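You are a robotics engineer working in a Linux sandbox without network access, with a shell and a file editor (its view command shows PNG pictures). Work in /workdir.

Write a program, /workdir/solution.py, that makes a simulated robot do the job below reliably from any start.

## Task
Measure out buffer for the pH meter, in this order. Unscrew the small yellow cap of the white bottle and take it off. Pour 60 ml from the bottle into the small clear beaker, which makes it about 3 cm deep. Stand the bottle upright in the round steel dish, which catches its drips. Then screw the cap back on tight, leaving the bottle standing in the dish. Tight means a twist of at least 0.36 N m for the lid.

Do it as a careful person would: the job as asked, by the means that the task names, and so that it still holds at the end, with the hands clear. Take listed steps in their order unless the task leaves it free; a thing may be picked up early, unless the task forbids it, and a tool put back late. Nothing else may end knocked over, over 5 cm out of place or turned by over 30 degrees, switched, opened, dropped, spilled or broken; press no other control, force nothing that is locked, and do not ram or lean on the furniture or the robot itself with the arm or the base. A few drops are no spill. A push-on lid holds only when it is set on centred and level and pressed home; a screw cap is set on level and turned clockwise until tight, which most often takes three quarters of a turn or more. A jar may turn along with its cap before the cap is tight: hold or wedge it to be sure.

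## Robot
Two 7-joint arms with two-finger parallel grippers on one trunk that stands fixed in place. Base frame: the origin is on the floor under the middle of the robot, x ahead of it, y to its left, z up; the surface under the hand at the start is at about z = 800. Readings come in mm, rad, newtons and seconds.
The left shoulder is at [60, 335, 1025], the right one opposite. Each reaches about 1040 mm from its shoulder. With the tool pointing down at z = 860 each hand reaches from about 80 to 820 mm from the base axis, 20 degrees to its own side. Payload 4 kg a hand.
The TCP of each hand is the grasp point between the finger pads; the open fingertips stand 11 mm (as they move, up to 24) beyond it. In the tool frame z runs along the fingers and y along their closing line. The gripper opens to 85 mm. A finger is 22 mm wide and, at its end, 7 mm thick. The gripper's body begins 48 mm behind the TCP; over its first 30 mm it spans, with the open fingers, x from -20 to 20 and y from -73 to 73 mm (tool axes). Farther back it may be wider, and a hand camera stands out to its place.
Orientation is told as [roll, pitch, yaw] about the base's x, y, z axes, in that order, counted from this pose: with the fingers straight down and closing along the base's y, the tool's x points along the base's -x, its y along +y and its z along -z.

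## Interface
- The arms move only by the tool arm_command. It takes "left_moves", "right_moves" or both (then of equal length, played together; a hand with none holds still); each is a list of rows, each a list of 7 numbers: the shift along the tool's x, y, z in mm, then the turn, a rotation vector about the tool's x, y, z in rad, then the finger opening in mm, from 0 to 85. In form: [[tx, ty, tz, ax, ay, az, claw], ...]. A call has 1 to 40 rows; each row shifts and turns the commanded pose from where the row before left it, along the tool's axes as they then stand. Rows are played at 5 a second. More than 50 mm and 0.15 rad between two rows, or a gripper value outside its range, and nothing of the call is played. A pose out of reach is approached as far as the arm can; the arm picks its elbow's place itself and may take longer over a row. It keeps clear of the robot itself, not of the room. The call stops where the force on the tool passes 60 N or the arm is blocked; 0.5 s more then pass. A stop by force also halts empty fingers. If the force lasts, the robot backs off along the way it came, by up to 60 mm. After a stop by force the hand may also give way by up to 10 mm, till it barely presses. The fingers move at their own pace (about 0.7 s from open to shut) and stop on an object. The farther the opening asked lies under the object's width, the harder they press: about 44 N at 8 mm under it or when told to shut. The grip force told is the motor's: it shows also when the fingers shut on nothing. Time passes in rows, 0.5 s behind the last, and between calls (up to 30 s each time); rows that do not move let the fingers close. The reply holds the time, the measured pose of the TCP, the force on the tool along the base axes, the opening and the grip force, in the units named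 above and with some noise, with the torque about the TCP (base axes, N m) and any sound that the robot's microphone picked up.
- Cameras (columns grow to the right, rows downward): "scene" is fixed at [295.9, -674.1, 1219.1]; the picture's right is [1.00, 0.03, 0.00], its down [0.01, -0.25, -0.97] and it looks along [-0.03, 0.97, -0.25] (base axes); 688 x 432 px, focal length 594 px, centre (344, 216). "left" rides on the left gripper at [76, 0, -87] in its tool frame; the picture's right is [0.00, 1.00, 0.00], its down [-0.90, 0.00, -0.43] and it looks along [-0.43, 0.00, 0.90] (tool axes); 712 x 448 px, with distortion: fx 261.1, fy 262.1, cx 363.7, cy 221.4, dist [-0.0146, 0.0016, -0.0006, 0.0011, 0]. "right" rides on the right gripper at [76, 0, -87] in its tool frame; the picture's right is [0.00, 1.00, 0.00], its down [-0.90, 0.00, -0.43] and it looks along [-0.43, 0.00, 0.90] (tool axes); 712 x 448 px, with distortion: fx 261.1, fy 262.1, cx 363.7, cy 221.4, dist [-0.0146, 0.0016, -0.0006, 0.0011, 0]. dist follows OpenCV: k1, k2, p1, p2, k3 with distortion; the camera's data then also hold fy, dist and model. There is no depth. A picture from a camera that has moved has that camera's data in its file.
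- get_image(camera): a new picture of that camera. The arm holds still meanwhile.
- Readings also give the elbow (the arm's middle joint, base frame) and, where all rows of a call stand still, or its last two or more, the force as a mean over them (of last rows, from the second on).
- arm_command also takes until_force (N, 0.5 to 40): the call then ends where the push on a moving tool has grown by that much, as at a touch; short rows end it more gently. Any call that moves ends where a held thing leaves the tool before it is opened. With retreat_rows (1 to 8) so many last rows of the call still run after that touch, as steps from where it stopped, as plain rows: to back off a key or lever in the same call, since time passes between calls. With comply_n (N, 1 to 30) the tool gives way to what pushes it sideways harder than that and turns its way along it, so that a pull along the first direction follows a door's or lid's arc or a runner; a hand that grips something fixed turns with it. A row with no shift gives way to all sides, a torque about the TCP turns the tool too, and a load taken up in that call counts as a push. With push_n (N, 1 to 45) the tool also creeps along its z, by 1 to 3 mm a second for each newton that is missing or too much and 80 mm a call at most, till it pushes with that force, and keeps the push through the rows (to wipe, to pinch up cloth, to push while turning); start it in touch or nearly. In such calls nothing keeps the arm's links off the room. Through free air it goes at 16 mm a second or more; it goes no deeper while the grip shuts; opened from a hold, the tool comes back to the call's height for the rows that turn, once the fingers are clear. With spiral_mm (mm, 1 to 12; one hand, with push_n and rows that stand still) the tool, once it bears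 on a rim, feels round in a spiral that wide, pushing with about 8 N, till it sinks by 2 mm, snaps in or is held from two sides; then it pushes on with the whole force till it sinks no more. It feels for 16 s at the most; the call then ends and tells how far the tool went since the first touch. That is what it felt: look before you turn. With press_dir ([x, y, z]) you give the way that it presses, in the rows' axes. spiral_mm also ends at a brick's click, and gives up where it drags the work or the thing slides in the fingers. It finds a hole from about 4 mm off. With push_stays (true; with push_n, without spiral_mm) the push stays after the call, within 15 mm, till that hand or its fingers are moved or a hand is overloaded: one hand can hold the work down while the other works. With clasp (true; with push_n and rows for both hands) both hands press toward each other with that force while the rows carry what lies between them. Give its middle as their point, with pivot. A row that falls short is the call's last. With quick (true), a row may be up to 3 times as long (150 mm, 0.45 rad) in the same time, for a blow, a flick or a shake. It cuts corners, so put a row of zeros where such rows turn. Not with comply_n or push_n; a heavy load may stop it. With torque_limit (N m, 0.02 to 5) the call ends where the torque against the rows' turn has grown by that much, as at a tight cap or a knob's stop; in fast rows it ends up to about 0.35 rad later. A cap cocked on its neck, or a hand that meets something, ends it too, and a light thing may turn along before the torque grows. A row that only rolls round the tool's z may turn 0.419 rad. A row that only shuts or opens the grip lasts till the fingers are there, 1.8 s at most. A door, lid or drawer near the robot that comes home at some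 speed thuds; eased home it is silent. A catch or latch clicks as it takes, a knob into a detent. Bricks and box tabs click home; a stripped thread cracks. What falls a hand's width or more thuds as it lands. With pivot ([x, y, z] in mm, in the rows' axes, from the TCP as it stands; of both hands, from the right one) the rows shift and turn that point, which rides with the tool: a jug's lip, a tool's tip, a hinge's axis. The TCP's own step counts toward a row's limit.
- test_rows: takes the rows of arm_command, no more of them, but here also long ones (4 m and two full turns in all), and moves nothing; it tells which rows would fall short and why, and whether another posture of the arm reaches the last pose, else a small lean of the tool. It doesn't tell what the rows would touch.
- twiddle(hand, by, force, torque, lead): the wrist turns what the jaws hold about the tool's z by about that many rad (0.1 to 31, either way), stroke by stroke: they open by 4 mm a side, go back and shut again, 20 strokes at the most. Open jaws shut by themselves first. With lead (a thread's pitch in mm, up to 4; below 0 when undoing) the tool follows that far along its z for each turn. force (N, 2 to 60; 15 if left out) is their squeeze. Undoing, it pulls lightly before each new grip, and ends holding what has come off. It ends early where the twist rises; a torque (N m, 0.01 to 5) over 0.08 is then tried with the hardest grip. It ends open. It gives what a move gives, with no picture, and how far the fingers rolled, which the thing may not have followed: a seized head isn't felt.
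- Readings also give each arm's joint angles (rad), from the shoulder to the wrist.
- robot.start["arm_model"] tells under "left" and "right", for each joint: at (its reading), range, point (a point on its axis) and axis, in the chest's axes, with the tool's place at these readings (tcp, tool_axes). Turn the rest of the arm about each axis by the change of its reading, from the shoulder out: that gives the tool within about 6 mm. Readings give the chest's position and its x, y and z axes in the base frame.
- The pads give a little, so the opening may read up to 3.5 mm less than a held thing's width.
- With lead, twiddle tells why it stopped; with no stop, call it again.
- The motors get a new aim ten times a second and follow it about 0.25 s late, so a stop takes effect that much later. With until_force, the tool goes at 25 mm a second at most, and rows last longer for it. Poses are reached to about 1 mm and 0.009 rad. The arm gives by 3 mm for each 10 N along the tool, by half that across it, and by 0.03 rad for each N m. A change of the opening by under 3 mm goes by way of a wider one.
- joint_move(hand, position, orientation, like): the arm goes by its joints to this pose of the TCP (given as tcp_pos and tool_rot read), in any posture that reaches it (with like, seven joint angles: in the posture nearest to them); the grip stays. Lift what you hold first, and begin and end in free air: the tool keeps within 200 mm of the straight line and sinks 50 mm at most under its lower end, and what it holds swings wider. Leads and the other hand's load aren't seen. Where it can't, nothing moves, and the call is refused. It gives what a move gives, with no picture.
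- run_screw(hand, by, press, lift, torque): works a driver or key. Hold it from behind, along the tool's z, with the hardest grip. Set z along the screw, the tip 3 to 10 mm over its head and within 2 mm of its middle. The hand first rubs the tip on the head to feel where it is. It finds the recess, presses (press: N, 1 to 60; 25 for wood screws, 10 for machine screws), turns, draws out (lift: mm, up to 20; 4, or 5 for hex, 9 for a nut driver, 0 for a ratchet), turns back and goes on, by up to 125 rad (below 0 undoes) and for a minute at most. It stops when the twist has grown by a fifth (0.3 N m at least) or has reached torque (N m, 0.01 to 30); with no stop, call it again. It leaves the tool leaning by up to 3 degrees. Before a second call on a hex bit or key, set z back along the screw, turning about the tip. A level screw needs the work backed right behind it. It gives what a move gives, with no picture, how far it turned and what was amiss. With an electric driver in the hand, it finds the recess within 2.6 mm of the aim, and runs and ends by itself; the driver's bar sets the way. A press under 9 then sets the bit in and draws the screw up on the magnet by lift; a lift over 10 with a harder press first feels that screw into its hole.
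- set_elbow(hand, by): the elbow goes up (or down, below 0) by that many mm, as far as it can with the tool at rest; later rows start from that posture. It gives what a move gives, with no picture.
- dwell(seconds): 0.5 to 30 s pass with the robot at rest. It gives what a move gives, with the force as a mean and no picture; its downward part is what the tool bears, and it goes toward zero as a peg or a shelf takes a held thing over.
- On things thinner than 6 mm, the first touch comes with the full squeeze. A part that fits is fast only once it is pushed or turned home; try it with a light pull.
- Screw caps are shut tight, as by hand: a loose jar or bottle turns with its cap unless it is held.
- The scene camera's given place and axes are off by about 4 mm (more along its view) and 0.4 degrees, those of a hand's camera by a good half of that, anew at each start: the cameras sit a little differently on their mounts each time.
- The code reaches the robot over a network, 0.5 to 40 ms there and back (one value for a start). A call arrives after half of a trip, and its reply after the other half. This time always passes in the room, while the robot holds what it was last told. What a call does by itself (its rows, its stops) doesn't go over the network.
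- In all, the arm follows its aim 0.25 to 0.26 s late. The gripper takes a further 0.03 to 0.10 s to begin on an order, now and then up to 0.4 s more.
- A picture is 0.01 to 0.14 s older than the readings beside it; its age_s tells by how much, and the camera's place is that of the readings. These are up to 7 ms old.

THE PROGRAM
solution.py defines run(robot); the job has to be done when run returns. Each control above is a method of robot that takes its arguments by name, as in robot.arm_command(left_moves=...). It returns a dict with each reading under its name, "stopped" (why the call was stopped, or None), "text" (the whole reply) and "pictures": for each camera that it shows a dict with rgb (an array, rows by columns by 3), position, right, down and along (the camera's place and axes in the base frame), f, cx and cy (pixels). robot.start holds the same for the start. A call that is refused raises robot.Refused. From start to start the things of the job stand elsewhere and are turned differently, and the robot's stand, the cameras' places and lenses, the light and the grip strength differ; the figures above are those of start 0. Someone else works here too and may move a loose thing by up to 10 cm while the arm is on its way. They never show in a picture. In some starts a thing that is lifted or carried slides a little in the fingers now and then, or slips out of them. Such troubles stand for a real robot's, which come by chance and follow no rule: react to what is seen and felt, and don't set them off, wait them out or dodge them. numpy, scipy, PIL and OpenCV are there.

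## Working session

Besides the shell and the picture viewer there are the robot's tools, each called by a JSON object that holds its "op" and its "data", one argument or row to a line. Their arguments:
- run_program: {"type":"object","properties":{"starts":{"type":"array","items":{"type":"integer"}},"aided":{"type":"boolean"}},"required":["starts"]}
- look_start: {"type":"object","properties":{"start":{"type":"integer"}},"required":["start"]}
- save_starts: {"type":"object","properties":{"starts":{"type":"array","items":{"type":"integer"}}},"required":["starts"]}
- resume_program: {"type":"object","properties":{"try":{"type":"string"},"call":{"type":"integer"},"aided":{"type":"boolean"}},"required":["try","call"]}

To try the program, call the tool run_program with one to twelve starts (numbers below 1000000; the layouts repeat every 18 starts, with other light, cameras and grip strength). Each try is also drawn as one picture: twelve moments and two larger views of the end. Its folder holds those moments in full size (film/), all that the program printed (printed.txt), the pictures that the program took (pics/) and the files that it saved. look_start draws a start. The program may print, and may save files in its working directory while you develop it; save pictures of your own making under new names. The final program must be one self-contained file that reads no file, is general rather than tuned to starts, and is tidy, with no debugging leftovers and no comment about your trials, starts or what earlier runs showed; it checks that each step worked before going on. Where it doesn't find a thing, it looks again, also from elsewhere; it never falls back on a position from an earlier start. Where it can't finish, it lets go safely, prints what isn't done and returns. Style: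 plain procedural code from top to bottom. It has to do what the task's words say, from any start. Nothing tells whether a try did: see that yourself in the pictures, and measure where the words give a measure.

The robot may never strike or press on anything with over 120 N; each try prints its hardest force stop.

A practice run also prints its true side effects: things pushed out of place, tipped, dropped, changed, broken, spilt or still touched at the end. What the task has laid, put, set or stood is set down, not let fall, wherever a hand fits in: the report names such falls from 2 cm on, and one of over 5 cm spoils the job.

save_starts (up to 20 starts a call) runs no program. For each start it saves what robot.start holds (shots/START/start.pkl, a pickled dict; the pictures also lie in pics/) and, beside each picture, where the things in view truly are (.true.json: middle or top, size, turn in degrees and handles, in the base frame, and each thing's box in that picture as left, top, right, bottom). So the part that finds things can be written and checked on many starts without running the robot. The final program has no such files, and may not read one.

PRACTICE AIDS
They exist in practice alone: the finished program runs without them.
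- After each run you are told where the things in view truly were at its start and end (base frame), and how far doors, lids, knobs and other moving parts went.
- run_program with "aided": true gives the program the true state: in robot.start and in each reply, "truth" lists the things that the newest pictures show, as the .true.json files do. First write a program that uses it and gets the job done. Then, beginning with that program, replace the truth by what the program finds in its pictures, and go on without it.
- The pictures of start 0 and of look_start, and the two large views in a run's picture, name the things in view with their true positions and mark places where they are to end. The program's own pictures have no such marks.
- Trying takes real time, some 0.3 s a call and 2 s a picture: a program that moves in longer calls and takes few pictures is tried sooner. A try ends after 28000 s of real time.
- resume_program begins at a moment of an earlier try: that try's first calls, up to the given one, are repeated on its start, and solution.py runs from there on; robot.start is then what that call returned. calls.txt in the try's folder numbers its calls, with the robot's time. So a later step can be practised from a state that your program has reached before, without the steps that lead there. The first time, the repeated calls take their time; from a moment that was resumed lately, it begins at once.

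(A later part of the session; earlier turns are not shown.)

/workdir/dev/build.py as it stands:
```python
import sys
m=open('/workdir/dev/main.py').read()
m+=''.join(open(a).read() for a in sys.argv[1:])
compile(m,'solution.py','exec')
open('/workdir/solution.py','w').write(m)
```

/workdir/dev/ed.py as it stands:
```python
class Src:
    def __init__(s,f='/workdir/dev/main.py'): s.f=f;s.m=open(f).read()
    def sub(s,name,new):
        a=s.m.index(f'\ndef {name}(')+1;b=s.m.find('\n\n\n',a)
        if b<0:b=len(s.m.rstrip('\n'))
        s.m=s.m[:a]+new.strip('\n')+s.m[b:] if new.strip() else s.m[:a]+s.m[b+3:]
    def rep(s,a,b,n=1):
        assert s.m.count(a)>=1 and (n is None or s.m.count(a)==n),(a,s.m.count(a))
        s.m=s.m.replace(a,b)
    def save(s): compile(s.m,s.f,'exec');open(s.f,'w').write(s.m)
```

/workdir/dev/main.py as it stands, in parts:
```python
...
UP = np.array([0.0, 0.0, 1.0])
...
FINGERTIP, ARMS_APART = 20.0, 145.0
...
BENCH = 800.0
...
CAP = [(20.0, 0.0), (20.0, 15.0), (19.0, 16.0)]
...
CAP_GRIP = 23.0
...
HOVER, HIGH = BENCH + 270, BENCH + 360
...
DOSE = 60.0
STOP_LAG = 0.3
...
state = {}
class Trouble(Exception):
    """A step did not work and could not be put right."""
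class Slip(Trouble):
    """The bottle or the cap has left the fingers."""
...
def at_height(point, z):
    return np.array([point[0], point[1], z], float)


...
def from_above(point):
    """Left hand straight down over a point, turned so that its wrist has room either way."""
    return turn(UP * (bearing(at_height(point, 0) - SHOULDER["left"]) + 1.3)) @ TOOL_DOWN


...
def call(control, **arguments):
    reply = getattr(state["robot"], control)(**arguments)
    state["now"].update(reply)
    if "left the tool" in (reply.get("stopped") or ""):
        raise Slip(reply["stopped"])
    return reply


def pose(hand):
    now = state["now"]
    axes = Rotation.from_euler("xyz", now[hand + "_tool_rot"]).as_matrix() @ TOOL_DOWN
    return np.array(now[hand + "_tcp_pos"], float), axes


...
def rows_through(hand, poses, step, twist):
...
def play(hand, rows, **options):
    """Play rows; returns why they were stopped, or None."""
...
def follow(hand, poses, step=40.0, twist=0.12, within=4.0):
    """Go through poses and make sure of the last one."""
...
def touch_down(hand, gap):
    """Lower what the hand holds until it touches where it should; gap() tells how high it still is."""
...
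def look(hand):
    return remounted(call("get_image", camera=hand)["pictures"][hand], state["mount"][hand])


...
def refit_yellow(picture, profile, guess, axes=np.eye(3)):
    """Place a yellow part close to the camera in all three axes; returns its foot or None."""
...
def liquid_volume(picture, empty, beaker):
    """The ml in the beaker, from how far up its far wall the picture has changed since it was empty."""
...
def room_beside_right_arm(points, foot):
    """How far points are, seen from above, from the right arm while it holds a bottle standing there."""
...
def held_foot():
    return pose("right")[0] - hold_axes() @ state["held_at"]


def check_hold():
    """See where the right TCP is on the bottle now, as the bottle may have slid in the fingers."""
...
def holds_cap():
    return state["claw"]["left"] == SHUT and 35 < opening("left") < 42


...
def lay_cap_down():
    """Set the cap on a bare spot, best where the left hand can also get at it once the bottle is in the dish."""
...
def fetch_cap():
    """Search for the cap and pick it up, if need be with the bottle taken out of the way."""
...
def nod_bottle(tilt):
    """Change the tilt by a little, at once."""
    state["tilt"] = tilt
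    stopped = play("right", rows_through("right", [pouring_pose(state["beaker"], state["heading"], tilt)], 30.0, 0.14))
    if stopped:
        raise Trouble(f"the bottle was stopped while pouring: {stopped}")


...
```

View /workdir/pics/m.png

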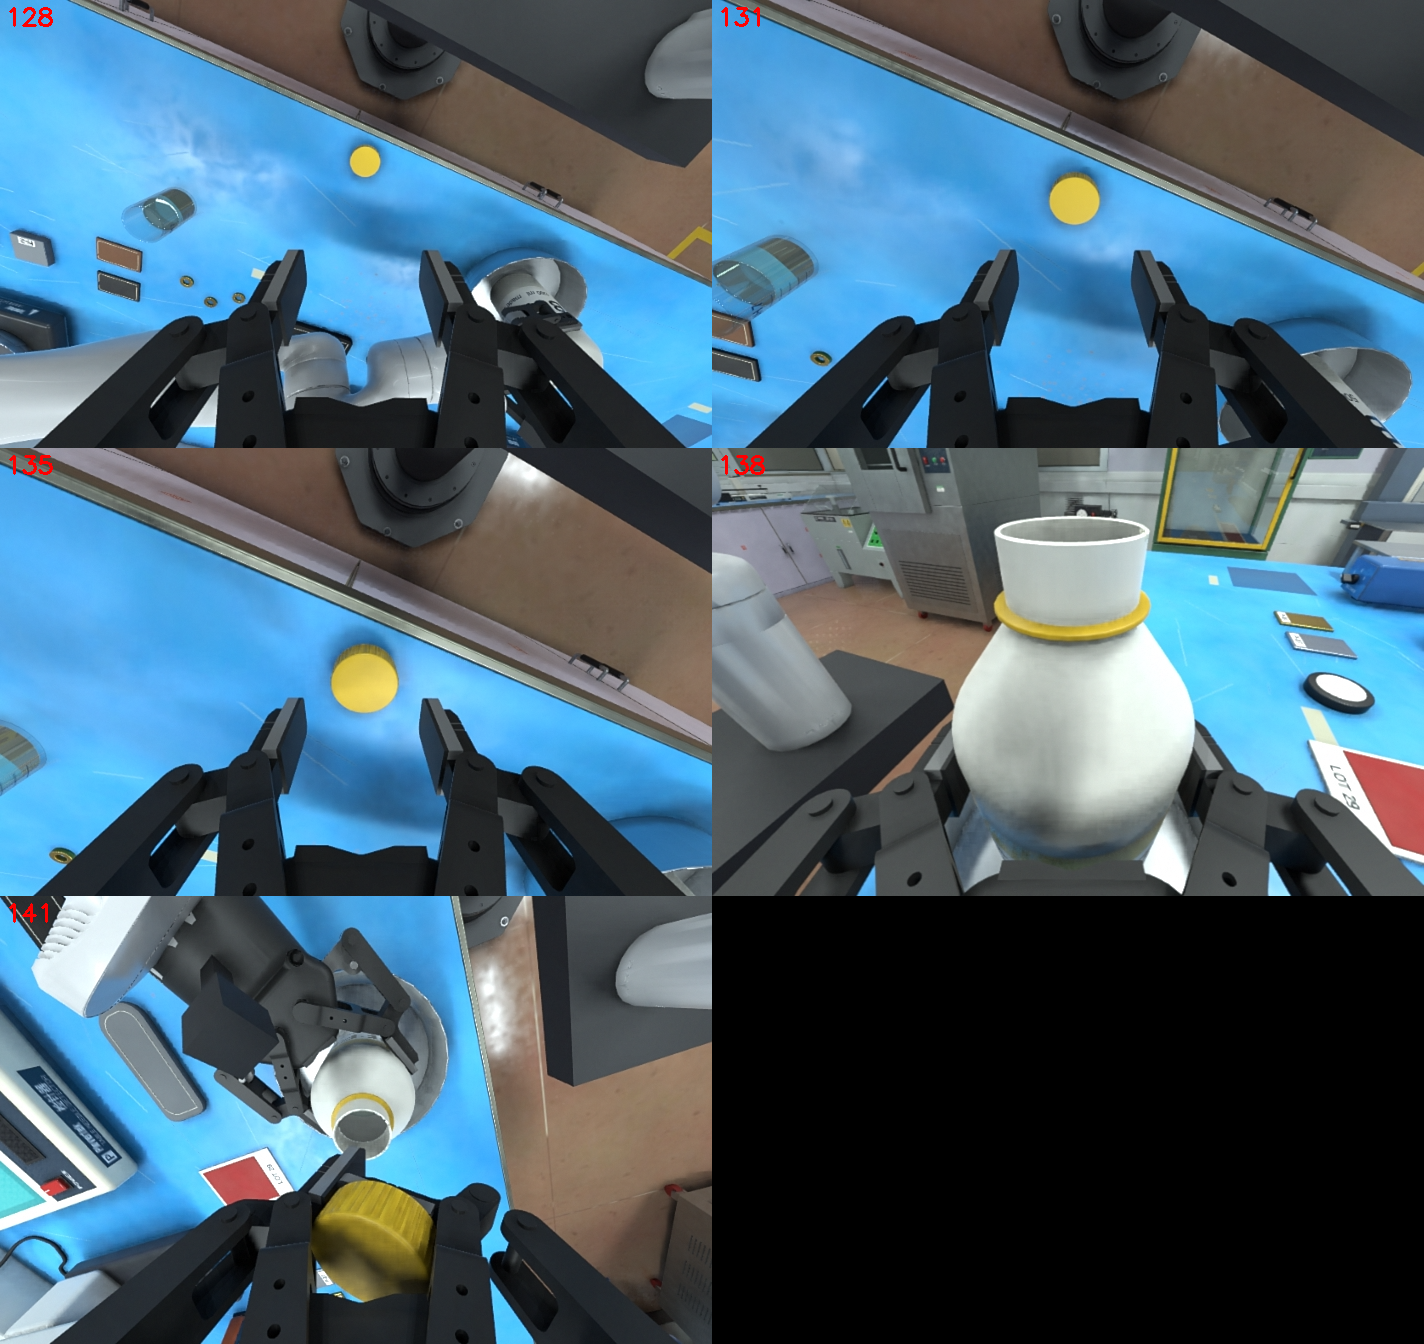

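```bash
cd /workdir/dev && python3 - <<'E'
from ed import Src
s=Src()
s.sub('rise','''
def rise(hand, z, step=40.0):
    """Go straight up to a height, or nearly so at the edge of the arm's reach."""
    place, axes = pose(hand)
    if place[2] < z - 3:
        stopped = play(hand, rows_through(hand, [(at_height(place, z), axes)], step, 0.1))
        if stopped or pose(hand)[0][2] < z - 25:
            raise Trouble(f"the {hand} hand did not rise to {z:.0f}: {stopped or 'it fell short'}")
''')
s.sub('held_cap','''
def held_cap():
    """Where the foot of the cap in the left hand is, or None if it sits askew."""
    if not holds_cap():
        raise Slip("the cap has left the fingers")
    expected = pose("left")[0] - (CAP_GRIP - 3) * UP
    foot = refit_yellow(look("left"), CAP, expected)
    return foot if foot is not None and np.linalg.norm(foot - expected) < 13 else None
''')
s.rep('''    if not touch_down("left", lambda: min(held_cap()[2], pose("left")[0][2] - FINGERTIP) - BENCH):
''','''    foot = held_cap()
    lowest = FINGERTIP if foot is None else max(FINGERTIP, pose("left")[0][2] - foot[2])
    if not touch_down("left", lambda: pose("left")[0][2] - lowest - BENCH):
''')
s.rep('''    over = max(place[2], BENCH + 120)
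''','''    over = CAP_CARRY if room_beside_right_arm(place, held_foot()) < ARMS_APART else max(place[2], BENCH + 120)
''')
s.rep('HOVER, HIGH = BENCH + 270, BENCH + 360\n','HOVER, CAP_CARRY, HIGH = BENCH + 270, BENCH + 290, BENCH + 360\n')
s.rep('''    clear = seat[2] + CAP_GRIP + 35
''','')
s.rep('''    follow("left", [(at_height(place, clear), axes), (at_height(seat, clear), from_above(seat))], within=1.5)
    state["cap"] = at_height(seat, BENCH)
    home = seat + pose("left")[0] - held_cap()
''','''    follow("left", [(at_height(place, CAP_CARRY), axes), (at_height(seat, CAP_CARRY), from_above(seat)),
                    (seat + (CAP_GRIP + 40) * UP, from_above(seat))], within=1.5)
    state["cap"] = at_height(seat, BENCH)
    foot = held_cap()
    if foot is None:
        raise Trouble("the cap sits askew in the fingers")
    home = seat + pose("left")[0] - foot
''')
s.rep('''    if state["cap_loose"]:
        if not holds_cap():
            fetch_cap()
        rise("left", HOVER, step=15.0)
        if not state["poured"]:
            lay_cap_down()
''','''    if holds_cap():
        lay_cap_down()
    elif state["cap_loose"]:
        fetch_cap()
        if not state["poured"]:
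            lay_cap_down()
''')
s.sub('let_run','''
def let_run(empty, tilt):
    """Tilt on for a steady, tapering stream and tip back as the dose is reached; returns the last tilt."""
    times, levels = [], []
    while tilt < STEEPEST:
        steeper = tilt != state["tilt"]
        if steeper:
            check_hold()
            nod_bottle(tilt)
        else:
            call("dwell", seconds=0.5)
        picture = look("left")
        taken = time.process_time() - picture["age_s"]
        level = liquid_volume(picture, empty, state["beaker"])
        print(f"{np.degrees(tilt):.1f}:{level:.0f}", end=" ")
        if level < 2 and not levels:
            tilt += np.radians(1.0)
            continue
        times, levels = times[-2:] + [state["now"]["t"] - picture["age_s"]], levels[-2:] + [level]
        flow = (level - levels[0]) / max(times[-1] - times[0], 0.1)
        wait = (DOSE - level) / max(flow, 3.0) - (time.process_time() - taken) - STOP_LAG
        if wait < 0.6:
            time.sleep(max(wait, 0.0))
            break
        if not steeper and flow < 2.0 + (DOSE - level) / 7:
            tilt += np.radians(0.4)
    nod_bottle(tilt - 0.13)
    return tilt
''')
s.rep('STOP_LAG = 0.3\n','STOP_LAG = 0.45\nSTEEPEST = np.radians(92)\n')
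s.save()
E
sed -n '/^def pour/,/^def stand_in/p' main.py; cd ..; python3 dev/build.py dev/hooks.py
```

```text
def pouring_pose(beaker, heading, tilt):
    """The right hand's pose as the bottle tips: its lip closes in and ends as low over the beaker as is safe."""
    ahead, held_at = toward(heading - np.pi / 2), state["held_at"]
    away = 80 * max(0.0, 1 - tilt / 1.2)
    radius, height = np.transpose(BOTTLE)
    along = np.arange(0.0, height[-1] + 1)
    side = np.where(np.abs(along - held_at[2]) < 14, 58.0, np.interp(along, height, radius))
    side, along = np.r_[side, 73.0] - radius[-1], np.r_[along, held_at[2] - 10] - height[-1]
    out = side * np.cos(tilt) + along * np.sin(tilt) + LIP_AHEAD
    drop = side * np.sin(tilt) - along * np.cos(tilt)
    floor = np.where(out > -BEAKER[-1][0] - 4, BEAKER[-1][1] + 5, 16.0)
    floor[-1] = 16.0
    lip = at_height(beaker + (LIP_AHEAD - away) * ahead, BENCH + (floor + drop).max() + away / 4)
    lean = turn(toward(heading) * tilt)
    tcp_from_lip = turn(UP * heading) @ held_at - radius[-1] * ahead - height[-1] * UP
    return lip + lean @ tcp_from_lip, lean @ from_side(heading)


def pouring_heading(beaker):
    def cost(heading):
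        body = beaker + np.arange(40, 201, 20)[:, None] * toward(heading + np.pi / 2)
        room = min(apart(body, middle).min() - radius for middle, radius in COLUMNS + [(state["dish"], DISH[0][0])])
        poses = [pouring_pose(beaker, heading, tilt) for tilt in (0.0, 1.5)]
        return max(1 + (65 - room) / 40, *(strain(*p) for p in poses))
    return easiest_heading(cost)


def vantage(point, direction, back, z):
    """A pose of the left hand with its camera that far from a point, leaning out as far as reach needs."""
    across = toward(direction + np.pi / 2)
    eye = at_height(point + back * toward(direction), z)
    for lean in np.radians(np.arange(15, 60, 5)):
        axes = tool_axes(across, -np.sin(lean) * toward(direction) - np.cos(lean) * UP)
        place = eye - axes @ CAMERA_ON_TOOL
        if np.linalg.norm(place - WRIST_TO_TCP * axes[:, 2] - SHOULDER["left"]) < 660:
            break
    return place, axes


def free_spots(radius, others):
    """Places within the left hand's reach where the bench shows bare and the given (place, room) pairs allow."""
    grid = bench_grid(10.0)
    reach = apart(grid, SHOULDER["left"])
    grid = grid[(reach > 260) & (reach < 590) & (grid[:, 0] > 310) & (grid[:, 0] < 520)]
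    for place, room in others:
        grid = grid[apart(grid, place) > room]
    disc = rings([(radius, 0), (radius / 2, 0)])[::2]
    bare = [np.nan_to_num(sample(bench_blue(p).astype(np.float32), project(p, grid[:, None] + disc))).mean(1) > 0.95
            for p in state["survey"]]
    return grid[np.any(bare, axis=0)]


def room_beside_right_arm(points, foot):
    """How far points are, seen from above, from the right arm while it holds a bottle standing there."""
    shoulder = at_height(SHOULDER["right"], 0)
    wrist = at_height(foot - WRIST_TO_TCP * toward(holding_heading(foot)), 0)
    reach = np.linalg.norm(wrist - shoulder)
    spread = np.arccos(np.clip((UPPER_ARM ** 2 + reach ** 2 - FOREARM ** 2) / (2 * UPPER_ARM * reach), -1, 1))
    elbow = shoulder + UPPER_ARM * toward(bearing(wrist - shoulder) - spread)
    arm = np.vstack([np.linspace(a, b, 20) for a, b in ((foot, wrist), (wrist, elbow), (elbow, shoulder))])
    return apart(np.asarray(points)[..., None, :], arm).min(-1)


# ------------------------------------------------------------------------------------------- steps

def survey():
    """Calibrate both hand cameras and find the bottle, the beaker and the dish."""
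    raw = {hand: [state["robot"].start["pictures"][hand]] for hand in SHOULDER}
    stations = [(430, 300, 1150, 0.0), (360, 170, 1130, 0.25), (480, 200, 1170, 0.1), (360, 380, 1120, 0.15)]
    pictures, calibrated = [], set()
    for count, (x, y, z, lean) in enumerate(stations):
        for hand, side in (("right", -1), ("left", 1)):
            place, axes = np.array([x, side * y, z], float), turn([0, lean, 0]) @ turn(UP * side * 0.5) @ TOOL_DOWN
            if count == 0:
                swing(hand, place, axes, ELBOW_UP)
            else:
                move(hand, place, axes)
            raw[hand].append(call("get_image", camera=hand)["pictures"][hand])
            if count and calibrate(hand, raw[hand]):
                calibrated.add(hand)
        if len(calibrated) < 2:
            continue
        pictures = [remounted(p, state["mount"][hand]) for hand in raw for p in raw[hand][-2:]]
        heads = [find_yellow(p, HEAD, BENCH) for p in pictures]
        heads = [(apart(foot, p["position"]), foot) for foot, p in zip(heads, pictures) if foot is not None]
        state["bottle"] = min(heads, key=lambda h: h[0])[1] if heads else None
        state["beaker"] = find_vessel(pictures, BEAKER, glass_field)
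        state["dish"] = find_vessel(pictures, DISH, steel_field)
        if all(state[thing] is not None for thing in ("bottle", "beaker", "dish")):
            state["survey"] = pictures
            return
    raise Trouble("the bottle, the beaker and the dish were not all found")


def left_reach(point, z):
    """The place at that height over a point, or as near as the left hand gets pointing down."""
    away = at_height(point, 0) - at_height(SHOULDER["left"], 0)
    reach = np.sqrt(710 ** 2 - (z + WRIST_TO_TCP - SHOULDER["left"][2]) ** 2)
    return at_height(SHOULDER["left"] + away * min(1, reach / np.linalg.norm(away)), z)


def left_over(point, z=HOVER):
    place = left_reach(point, z)
    rise("left", HOVER)
    move("left", place, from_above(place))


def left_aside():
    left_over(LEFT_REST, HIGH)


def locate(thing, profile, field_of):
    """Look afresh at the beaker or the dish from above, from one place after another until it shows."""
    for shift in ([0, 60, 0], [-40, 130, 0], [70, 0, 0]):
        left_over(state[thing] + shift, HIGH)
        picture = look("left")
        foot = find_vessel([picture], profile, field_of, state[thing])
        if foot is not None:
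            state[thing] = foot
            return
    raise Trouble(f"the {thing} was not found again")


def search(profile, near):
    """Look from above for the bottle's top or the cap, first near a place and then all over the bench."""
    for station in (near, near + [-40, 120, 0], [400, 350], [420, 80], [330, -150], [380, 600]):
        left_over(station, HIGH)
        foot = find_yellow(look("left"), profile, BENCH)
        if foot is not None:
            return foot
    return None


# The bottle.

def bottle_top():
    return HEAD if state["capped"] else RING


def hold_axes():
    """The held bottle's axes: along the hand's heading, across it, and up through the neck."""
    return pose("right")[1] @ from_side(0.0).T


def held_foot():
    return pose("right")[0] - hold_axes() @ state["held_at"]


def check_hold():
    """See where the right TCP is on the bottle now, as the bottle may have slid in the fingers."""
    if opening("right") < 60:
        raise Slip("the bottle has left the fingers")
    for _ in range(2):
        foot = refit_yellow(look("right"), bottle_top(), held_foot(), hold_axes())
        if foot is not None:
            state["held_at"] = (pose("right")[0] - foot) @ hold_axes() * [1, 0, 1]
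            return
    raise Trouble("the bottle is not where it should be in the hand")


def close_on_bottle():
    if not 74 < grip("right", SHUT) < 82:
        grip("right", OPEN)
        return False
    state.update(holding=True, standing=True, held_at=GRIP_HEIGHT * UP)
    check_hold()
    state["bottle"] = held_foot()
    return True


def grip_bottle():
    """Close in on the standing bottle from the side, looking again at every stage, and grip it."""
    for _ in range(6):
        left_aside()
        heading = holding_heading(state["bottle"])
        axes = from_side(heading)
        high = at_height(state["bottle"] - 150 * toward(heading), HOVER + 20)
        if pose("right")[1][2, 2] < -0.5:
            swing("right", high, axes, ELBOW_OUT)
        else:
            rise("right", high[2])
            move("right", high, axes)
        for back, above in ((150, 80), (110, 20), (70, 0), (35, 0), (0, 0)):
            goal = state["bottle"] + (GRIP_HEIGHT + above) * UP - back * axes[:, 2]
            move("right", goal, axes, step=30.0 if back > 50 else 8.0, within=4.0 if back > 70 else 1.0)
            picture = look("right")
            foot = find_yellow(picture, bottle_top(), state["bottle"][2], state["bottle"]) if above else None
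            if foot is None:
                foot = refit_yellow(picture, bottle_top(), state["bottle"])
            if foot is None:
                break
            moved, state["bottle"] = apart(foot, state["bottle"]), at_height(foot, state["bottle"][2])
            if moved > (30 if above else 8 if back > 50 else 3):
                break
        else:
            if close_on_bottle():
                return
        if back < 110:
            move("right", pose("right")[0] - (110 - back) * axes[:, 2], step=15.0)
        if foot is None:
            find_bottle()
    raise Trouble("the bottle could not be gripped")


def find_bottle():
    rise("right", HOVER - 40)
    foot = search(bottle_top(), state["bottle"])
    if foot is None:
        raise Trouble("the bottle was not found standing anywhere")
    state["bottle"] = foot


def carry_bottle(foot, heading):
    state.update(standing=False, in_dish=False)
    rise("right", CARRY_FOOT + state["held_at"][2], step=15.0)
    check_hold()
    place = at_height(foot, CARRY_FOOT) + turn(UP * heading) @ state["held_at"]
    move("right", place, from_side(heading), step=25.0, twist=0.08)


def stand_bottle(floor):
    """Lower the carried bottle onto a floor, let it settle upright and take hold again; tells whether it got there."""
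    def gap():
        check_hold()
        return held_foot()[2] - floor

    above = pose("right")[0]
    if not touch_down("right", gap):
        move("right", above, step=15.0)
        return False
    grip("right", OPEN)
    state.update(holding=False, bottle=held_foot())
    foot = refit_yellow(look("right"), bottle_top(), state["bottle"])
    if foot is not None:
        move("right", foot + GRIP_HEIGHT * UP, step=5.0, within=1.5)
    if foot is None or not close_on_bottle():
        raise Trouble("the bottle does not stand upright between the fingers")
    return True


def stand_on_bench():
    """Stand the held bottle on the nearest bare spot that the left hand reaches."""
    spots = free_spots(55, [(state["beaker"], 130), (state["dish"], 190)])
    for _ in range(3):
        if not len(spots):
            break
        spot = spots[apart(spots, held_foot()).argmin()]
        carry_bottle(spot, holding_heading(spot))
        if stand_bottle(BENCH):
            return
        spots = spots[apart(spots, spot) > 90]
    raise Trouble("there is no free place for the bottle within the left hand's reach")


def release_bottle():
    grip("right", OPEN)
    state["holding"] = False
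    place, axes = pose("right")
    move("right", place - 100 * axes[:, 2], step=12.0)
    rise("right", HOVER)


# The cap.

def holds_cap():
    return state["claw"]["left"] == SHUT and 35 < opening("left") < 42


def held_cap():
    """Where the foot of the cap in the left hand is, or None if it sits askew."""
    if not holds_cap():
        raise Slip("the cap has left the fingers")
    expected = pose("left")[0] - (CAP_GRIP - 3) * UP
    foot = refit_yellow(look("left"), CAP, expected)
    return foot if foot is not None and np.linalg.norm(foot - expected) < 13 else None


def cap_gap():
    """How far the cap stands above its seat on the held bottle, or None if it is not on the neck."""
    def head(p):
        return [rings(RING + [(r, CAP_SEAT + p[3] + z) for r, z in CAP]) @ hold_axes().T + p[:3]]

    picture = look("right")
    fit, support = fit_outline([(picture, yellow_field(picture))], head, [*held_foot(), 0], [3, 3, 3, 5], (20, 10, 5, 3, 2))
    return fit[3] if support > 0.6 else None


def lay_cap_down():
    """Set the cap on a bare spot, best where the left hand can also get at it once the bottle is in the dish."""
    spots = free_spots(35, [(state["beaker"], 240), (state["dish"], 165)])
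    spots = spots[room_beside_right_arm(spots, held_foot()) > ARMS_APART + 20]
    if not len(spots):
        raise Trouble("there is no free place for the cap")
    place, axes = pose("left")
    cramped = np.maximum(ARMS_APART + 50 - room_beside_right_arm(spots, state["dish"]), 0)
    cramped += np.maximum(330 - apart(spots, SHOULDER["left"]), 0) / 3
    spot = spots[(apart(spots, place) + 15 * cramped).argmin()]
    state["cap"] = at_height(place + spot, 2 * BENCH) / 2
    turned = turn(UP * np.clip(state["now"]["left_joint angles"][6], -1, 0)) @ axes
    over = CAP_CARRY if room_beside_right_arm(place, held_foot()) < ARMS_APART else max(place[2], BENCH + 120)
    follow("left", [(at_height(place, over), axes), (at_height(spot, over), turned), (at_height(spot, BENCH + 55), turned)])
    state["cap"] = spot
    foot = held_cap()
    lowest = FINGERTIP if foot is None else max(FINGERTIP, pose("left")[0][2] - foot[2])
    if not touch_down("left", lambda: pose("left")[0][2] - lowest - BENCH):
        raise Trouble("the cap could not be set down")
    state["cap_loose"] = False
    free_left_hand()


def free_left_hand():
    """Open the left hand, lift it and unwind its arm."""
    grip("left", ROUND_CAP)
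    rise("left", HOVER)
    place = left_reach(pose("left")[0], HIGH)
    move("left", place)
    swing("left", place, from_above(place), ELBOW_UP)


def pick_up_cap():
    """Close in on the lying cap from above until two looks agree, and grip it; tells whether that worked."""
    if room_beside_right_arm(state["cap"], held_foot()) < ARMS_APART:
        return False
    left_over(state["cap"])
    grip("left", ROUND_CAP)
    for z in (HOVER, BENCH + 120, BENCH + 65, BENCH + 65, BENCH + 65):
        if room_beside_right_arm(state["cap"], held_foot()) < ARMS_APART:
            break
        move("left", at_height(state["cap"], z), within=1.5)
        foot = find_yellow(look("left"), CAP, state["cap"][2], state["cap"])
        if foot is None:
            break
        moved, state["cap"] = apart(foot, state["cap"]), foot
        if z < BENCH + 100 and moved < 2.5:
            if not feel("left", foot + CAP_GRIP * UP - pose("left")[0], 8.0, step=5.0):
                grip("left", SHUT)
                state["cap_loose"] = True
            break
    if not holds_cap():
        grip("left", ROUND_CAP)
        rise("left", HOVER)
    return holds_cap()


def fetch_cap():
    """Search for the cap and pick it up, if need be with the bottle taken out of the way."""
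    free_left_hand()
    for attempt in range(4):
        if attempt == 1:
            left_aside()
            carry_bottle(RIGHT_REST, holding_heading(RIGHT_REST))
        foot = search(CAP, state["cap"])
        if foot is not None:
            state["cap"] = foot + UP * DISH_FLOOR * (apart(foot, state["dish"]) < 70)
            if pick_up_cap():
                return
    raise Trouble("the cap could not be fetched")


# The job.

def take_bottle():
    if not state["holding"]:
        grip_bottle()


def unscrew_cap():
    if not state["capped"]:
        return
    if apart(held_foot(), SHOULDER["left"]) > 605:
        stand_on_bench()
    left_over(state["bottle"])
    foot = find_yellow(look("left"), HEAD, state["bottle"][2], state["bottle"], 15)
    middle = state["bottle"] if foot is None else (state["bottle"] + foot) / 2
    grip("left", ROUND_CAP)
    move("left", middle + (CAP_SEAT + CAP_GRIP) * UP, step=15.0, within=1.0)
    for _ in range(3):
        reply = call("twiddle", hand="left", by=-12, force=40, lead=-3)
        if "come off" in reply["text"]:
            break
    else:
        raise Trouble("the cap does not come off")
    state["claw"]["left"] = SHUT
    state.update(capped=False, cap_loose=True, cap=at_height(middle, BENCH))
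    rise("left", state["bottle"][2] + BOTTLE[-1][1] + FINGERTIP + 25, step=8.0)
    lay_cap_down()


def tilt_bottle(tilt):
    tilts = np.linspace(state["tilt"], tilt, int(abs(tilt - state["tilt"]) / 0.08) + 2)[1:]
    state["tilt"] = max(state["tilt"], tilt)
    follow("right", [pouring_pose(state["beaker"], state["heading"], t) for t in tilts], step=20.0, twist=0.09)
    state["tilt"] = tilt


def nod_bottle(tilt):
    """Change the tilt by a little, at once."""
    state["tilt"] = tilt
    stopped = play("right", rows_through("right", [pouring_pose(state["beaker"], state["heading"], tilt)], 30.0, 0.14))
    if stopped:
        raise Trouble(f"the bottle was stopped while pouring: {stopped}")


def get_ready_to_pour():
    """Bring the left camera beside the beaker and the lip over it, short of pouring; returns the view of it."""
    for attempt in range(4):
        rise("left", HIGH)
        planned = state["beaker"]
        heading = state["heading"] = pouring_heading(planned)
        carry_bottle(pouring_pose(planned, heading, 0.0)[0] - turn(UP * heading) @ state["held_at"], heading)
        if attempt:
            locate("beaker", BEAKER, glass_field)
            if apart(state["beaker"], planned) > 20:
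                continue
        follow("left", [vantage(planned, heading + 0.25, 220, HIGH + 70), vantage(planned, heading + 0.25, 150, BENCH + 195)])
        for tilt in np.radians([0, 25, 50, 68, 75]):
            if tilt:
                check_hold()
                tilt_bottle(tilt)
            picture = look("left")
            foot = find_vessel([picture], BEAKER, glass_field, state["beaker"])
            half_hidden = tilt > np.radians(60)
            if foot is None or apart(foot, planned) > 20 or (half_hidden and apart(foot, state["beaker"]) > 8):
                break
            if not half_hidden:
                state["beaker"] = foot
        else:
            return picture
        tilt_bottle(0.0)
        if foot is not None:
            state["beaker"] = foot
    raise Trouble("the beaker could not be kept in view under the bottle")


def let_run(empty, tilt):
    """Tilt on for a steady, tapering stream and tip back as the dose is reached; returns the last tilt."""
    times, levels = [], []
    while tilt < STEEPEST:
        steeper = tilt != state["tilt"]
        if steeper:
            check_hold()
            nod_bottle(tilt)
        else:
            call("dwell", seconds=0.5)
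        picture = look("left")
        taken = time.process_time() - picture["age_s"]
        level = liquid_volume(picture, empty, state["beaker"])
        print(f"{np.degrees(tilt):.1f}:{level:.0f}", end=" ")
        if level < 2 and not levels:
            tilt += np.radians(1.0)
            continue
        times, levels = times[-2:] + [state["now"]["t"] - picture["age_s"]], levels[-2:] + [level]
        flow = (level - levels[0]) / max(times[-1] - times[0], 0.1)
        wait = (DOSE - level) / max(flow, 3.0) - (time.process_time() - taken) - STOP_LAG
        if wait < 0.6:
            time.sleep(max(wait, 0.0))
            break
        if not steeper and flow < 2.0 + (DOSE - level) / 7:
            tilt += np.radians(0.4)
    nod_bottle(tilt - 0.13)
    return tilt


def pour():
    if state["poured"]:
        return
    empty = get_ready_to_pour()
    tilt = np.radians(78)
    for _ in range(4):
        tilt = let_run(empty, tilt) + np.radians(0.2)
        call("dwell", seconds=1.0)
        state["poured"] = liquid_volume(look("left"), empty, state["beaker"])
        print("poured", state["poured"])
        if state["poured"] > DOSE - 3:
            break
    tilt_bottle(0.0)


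def stand_in_dish():
```

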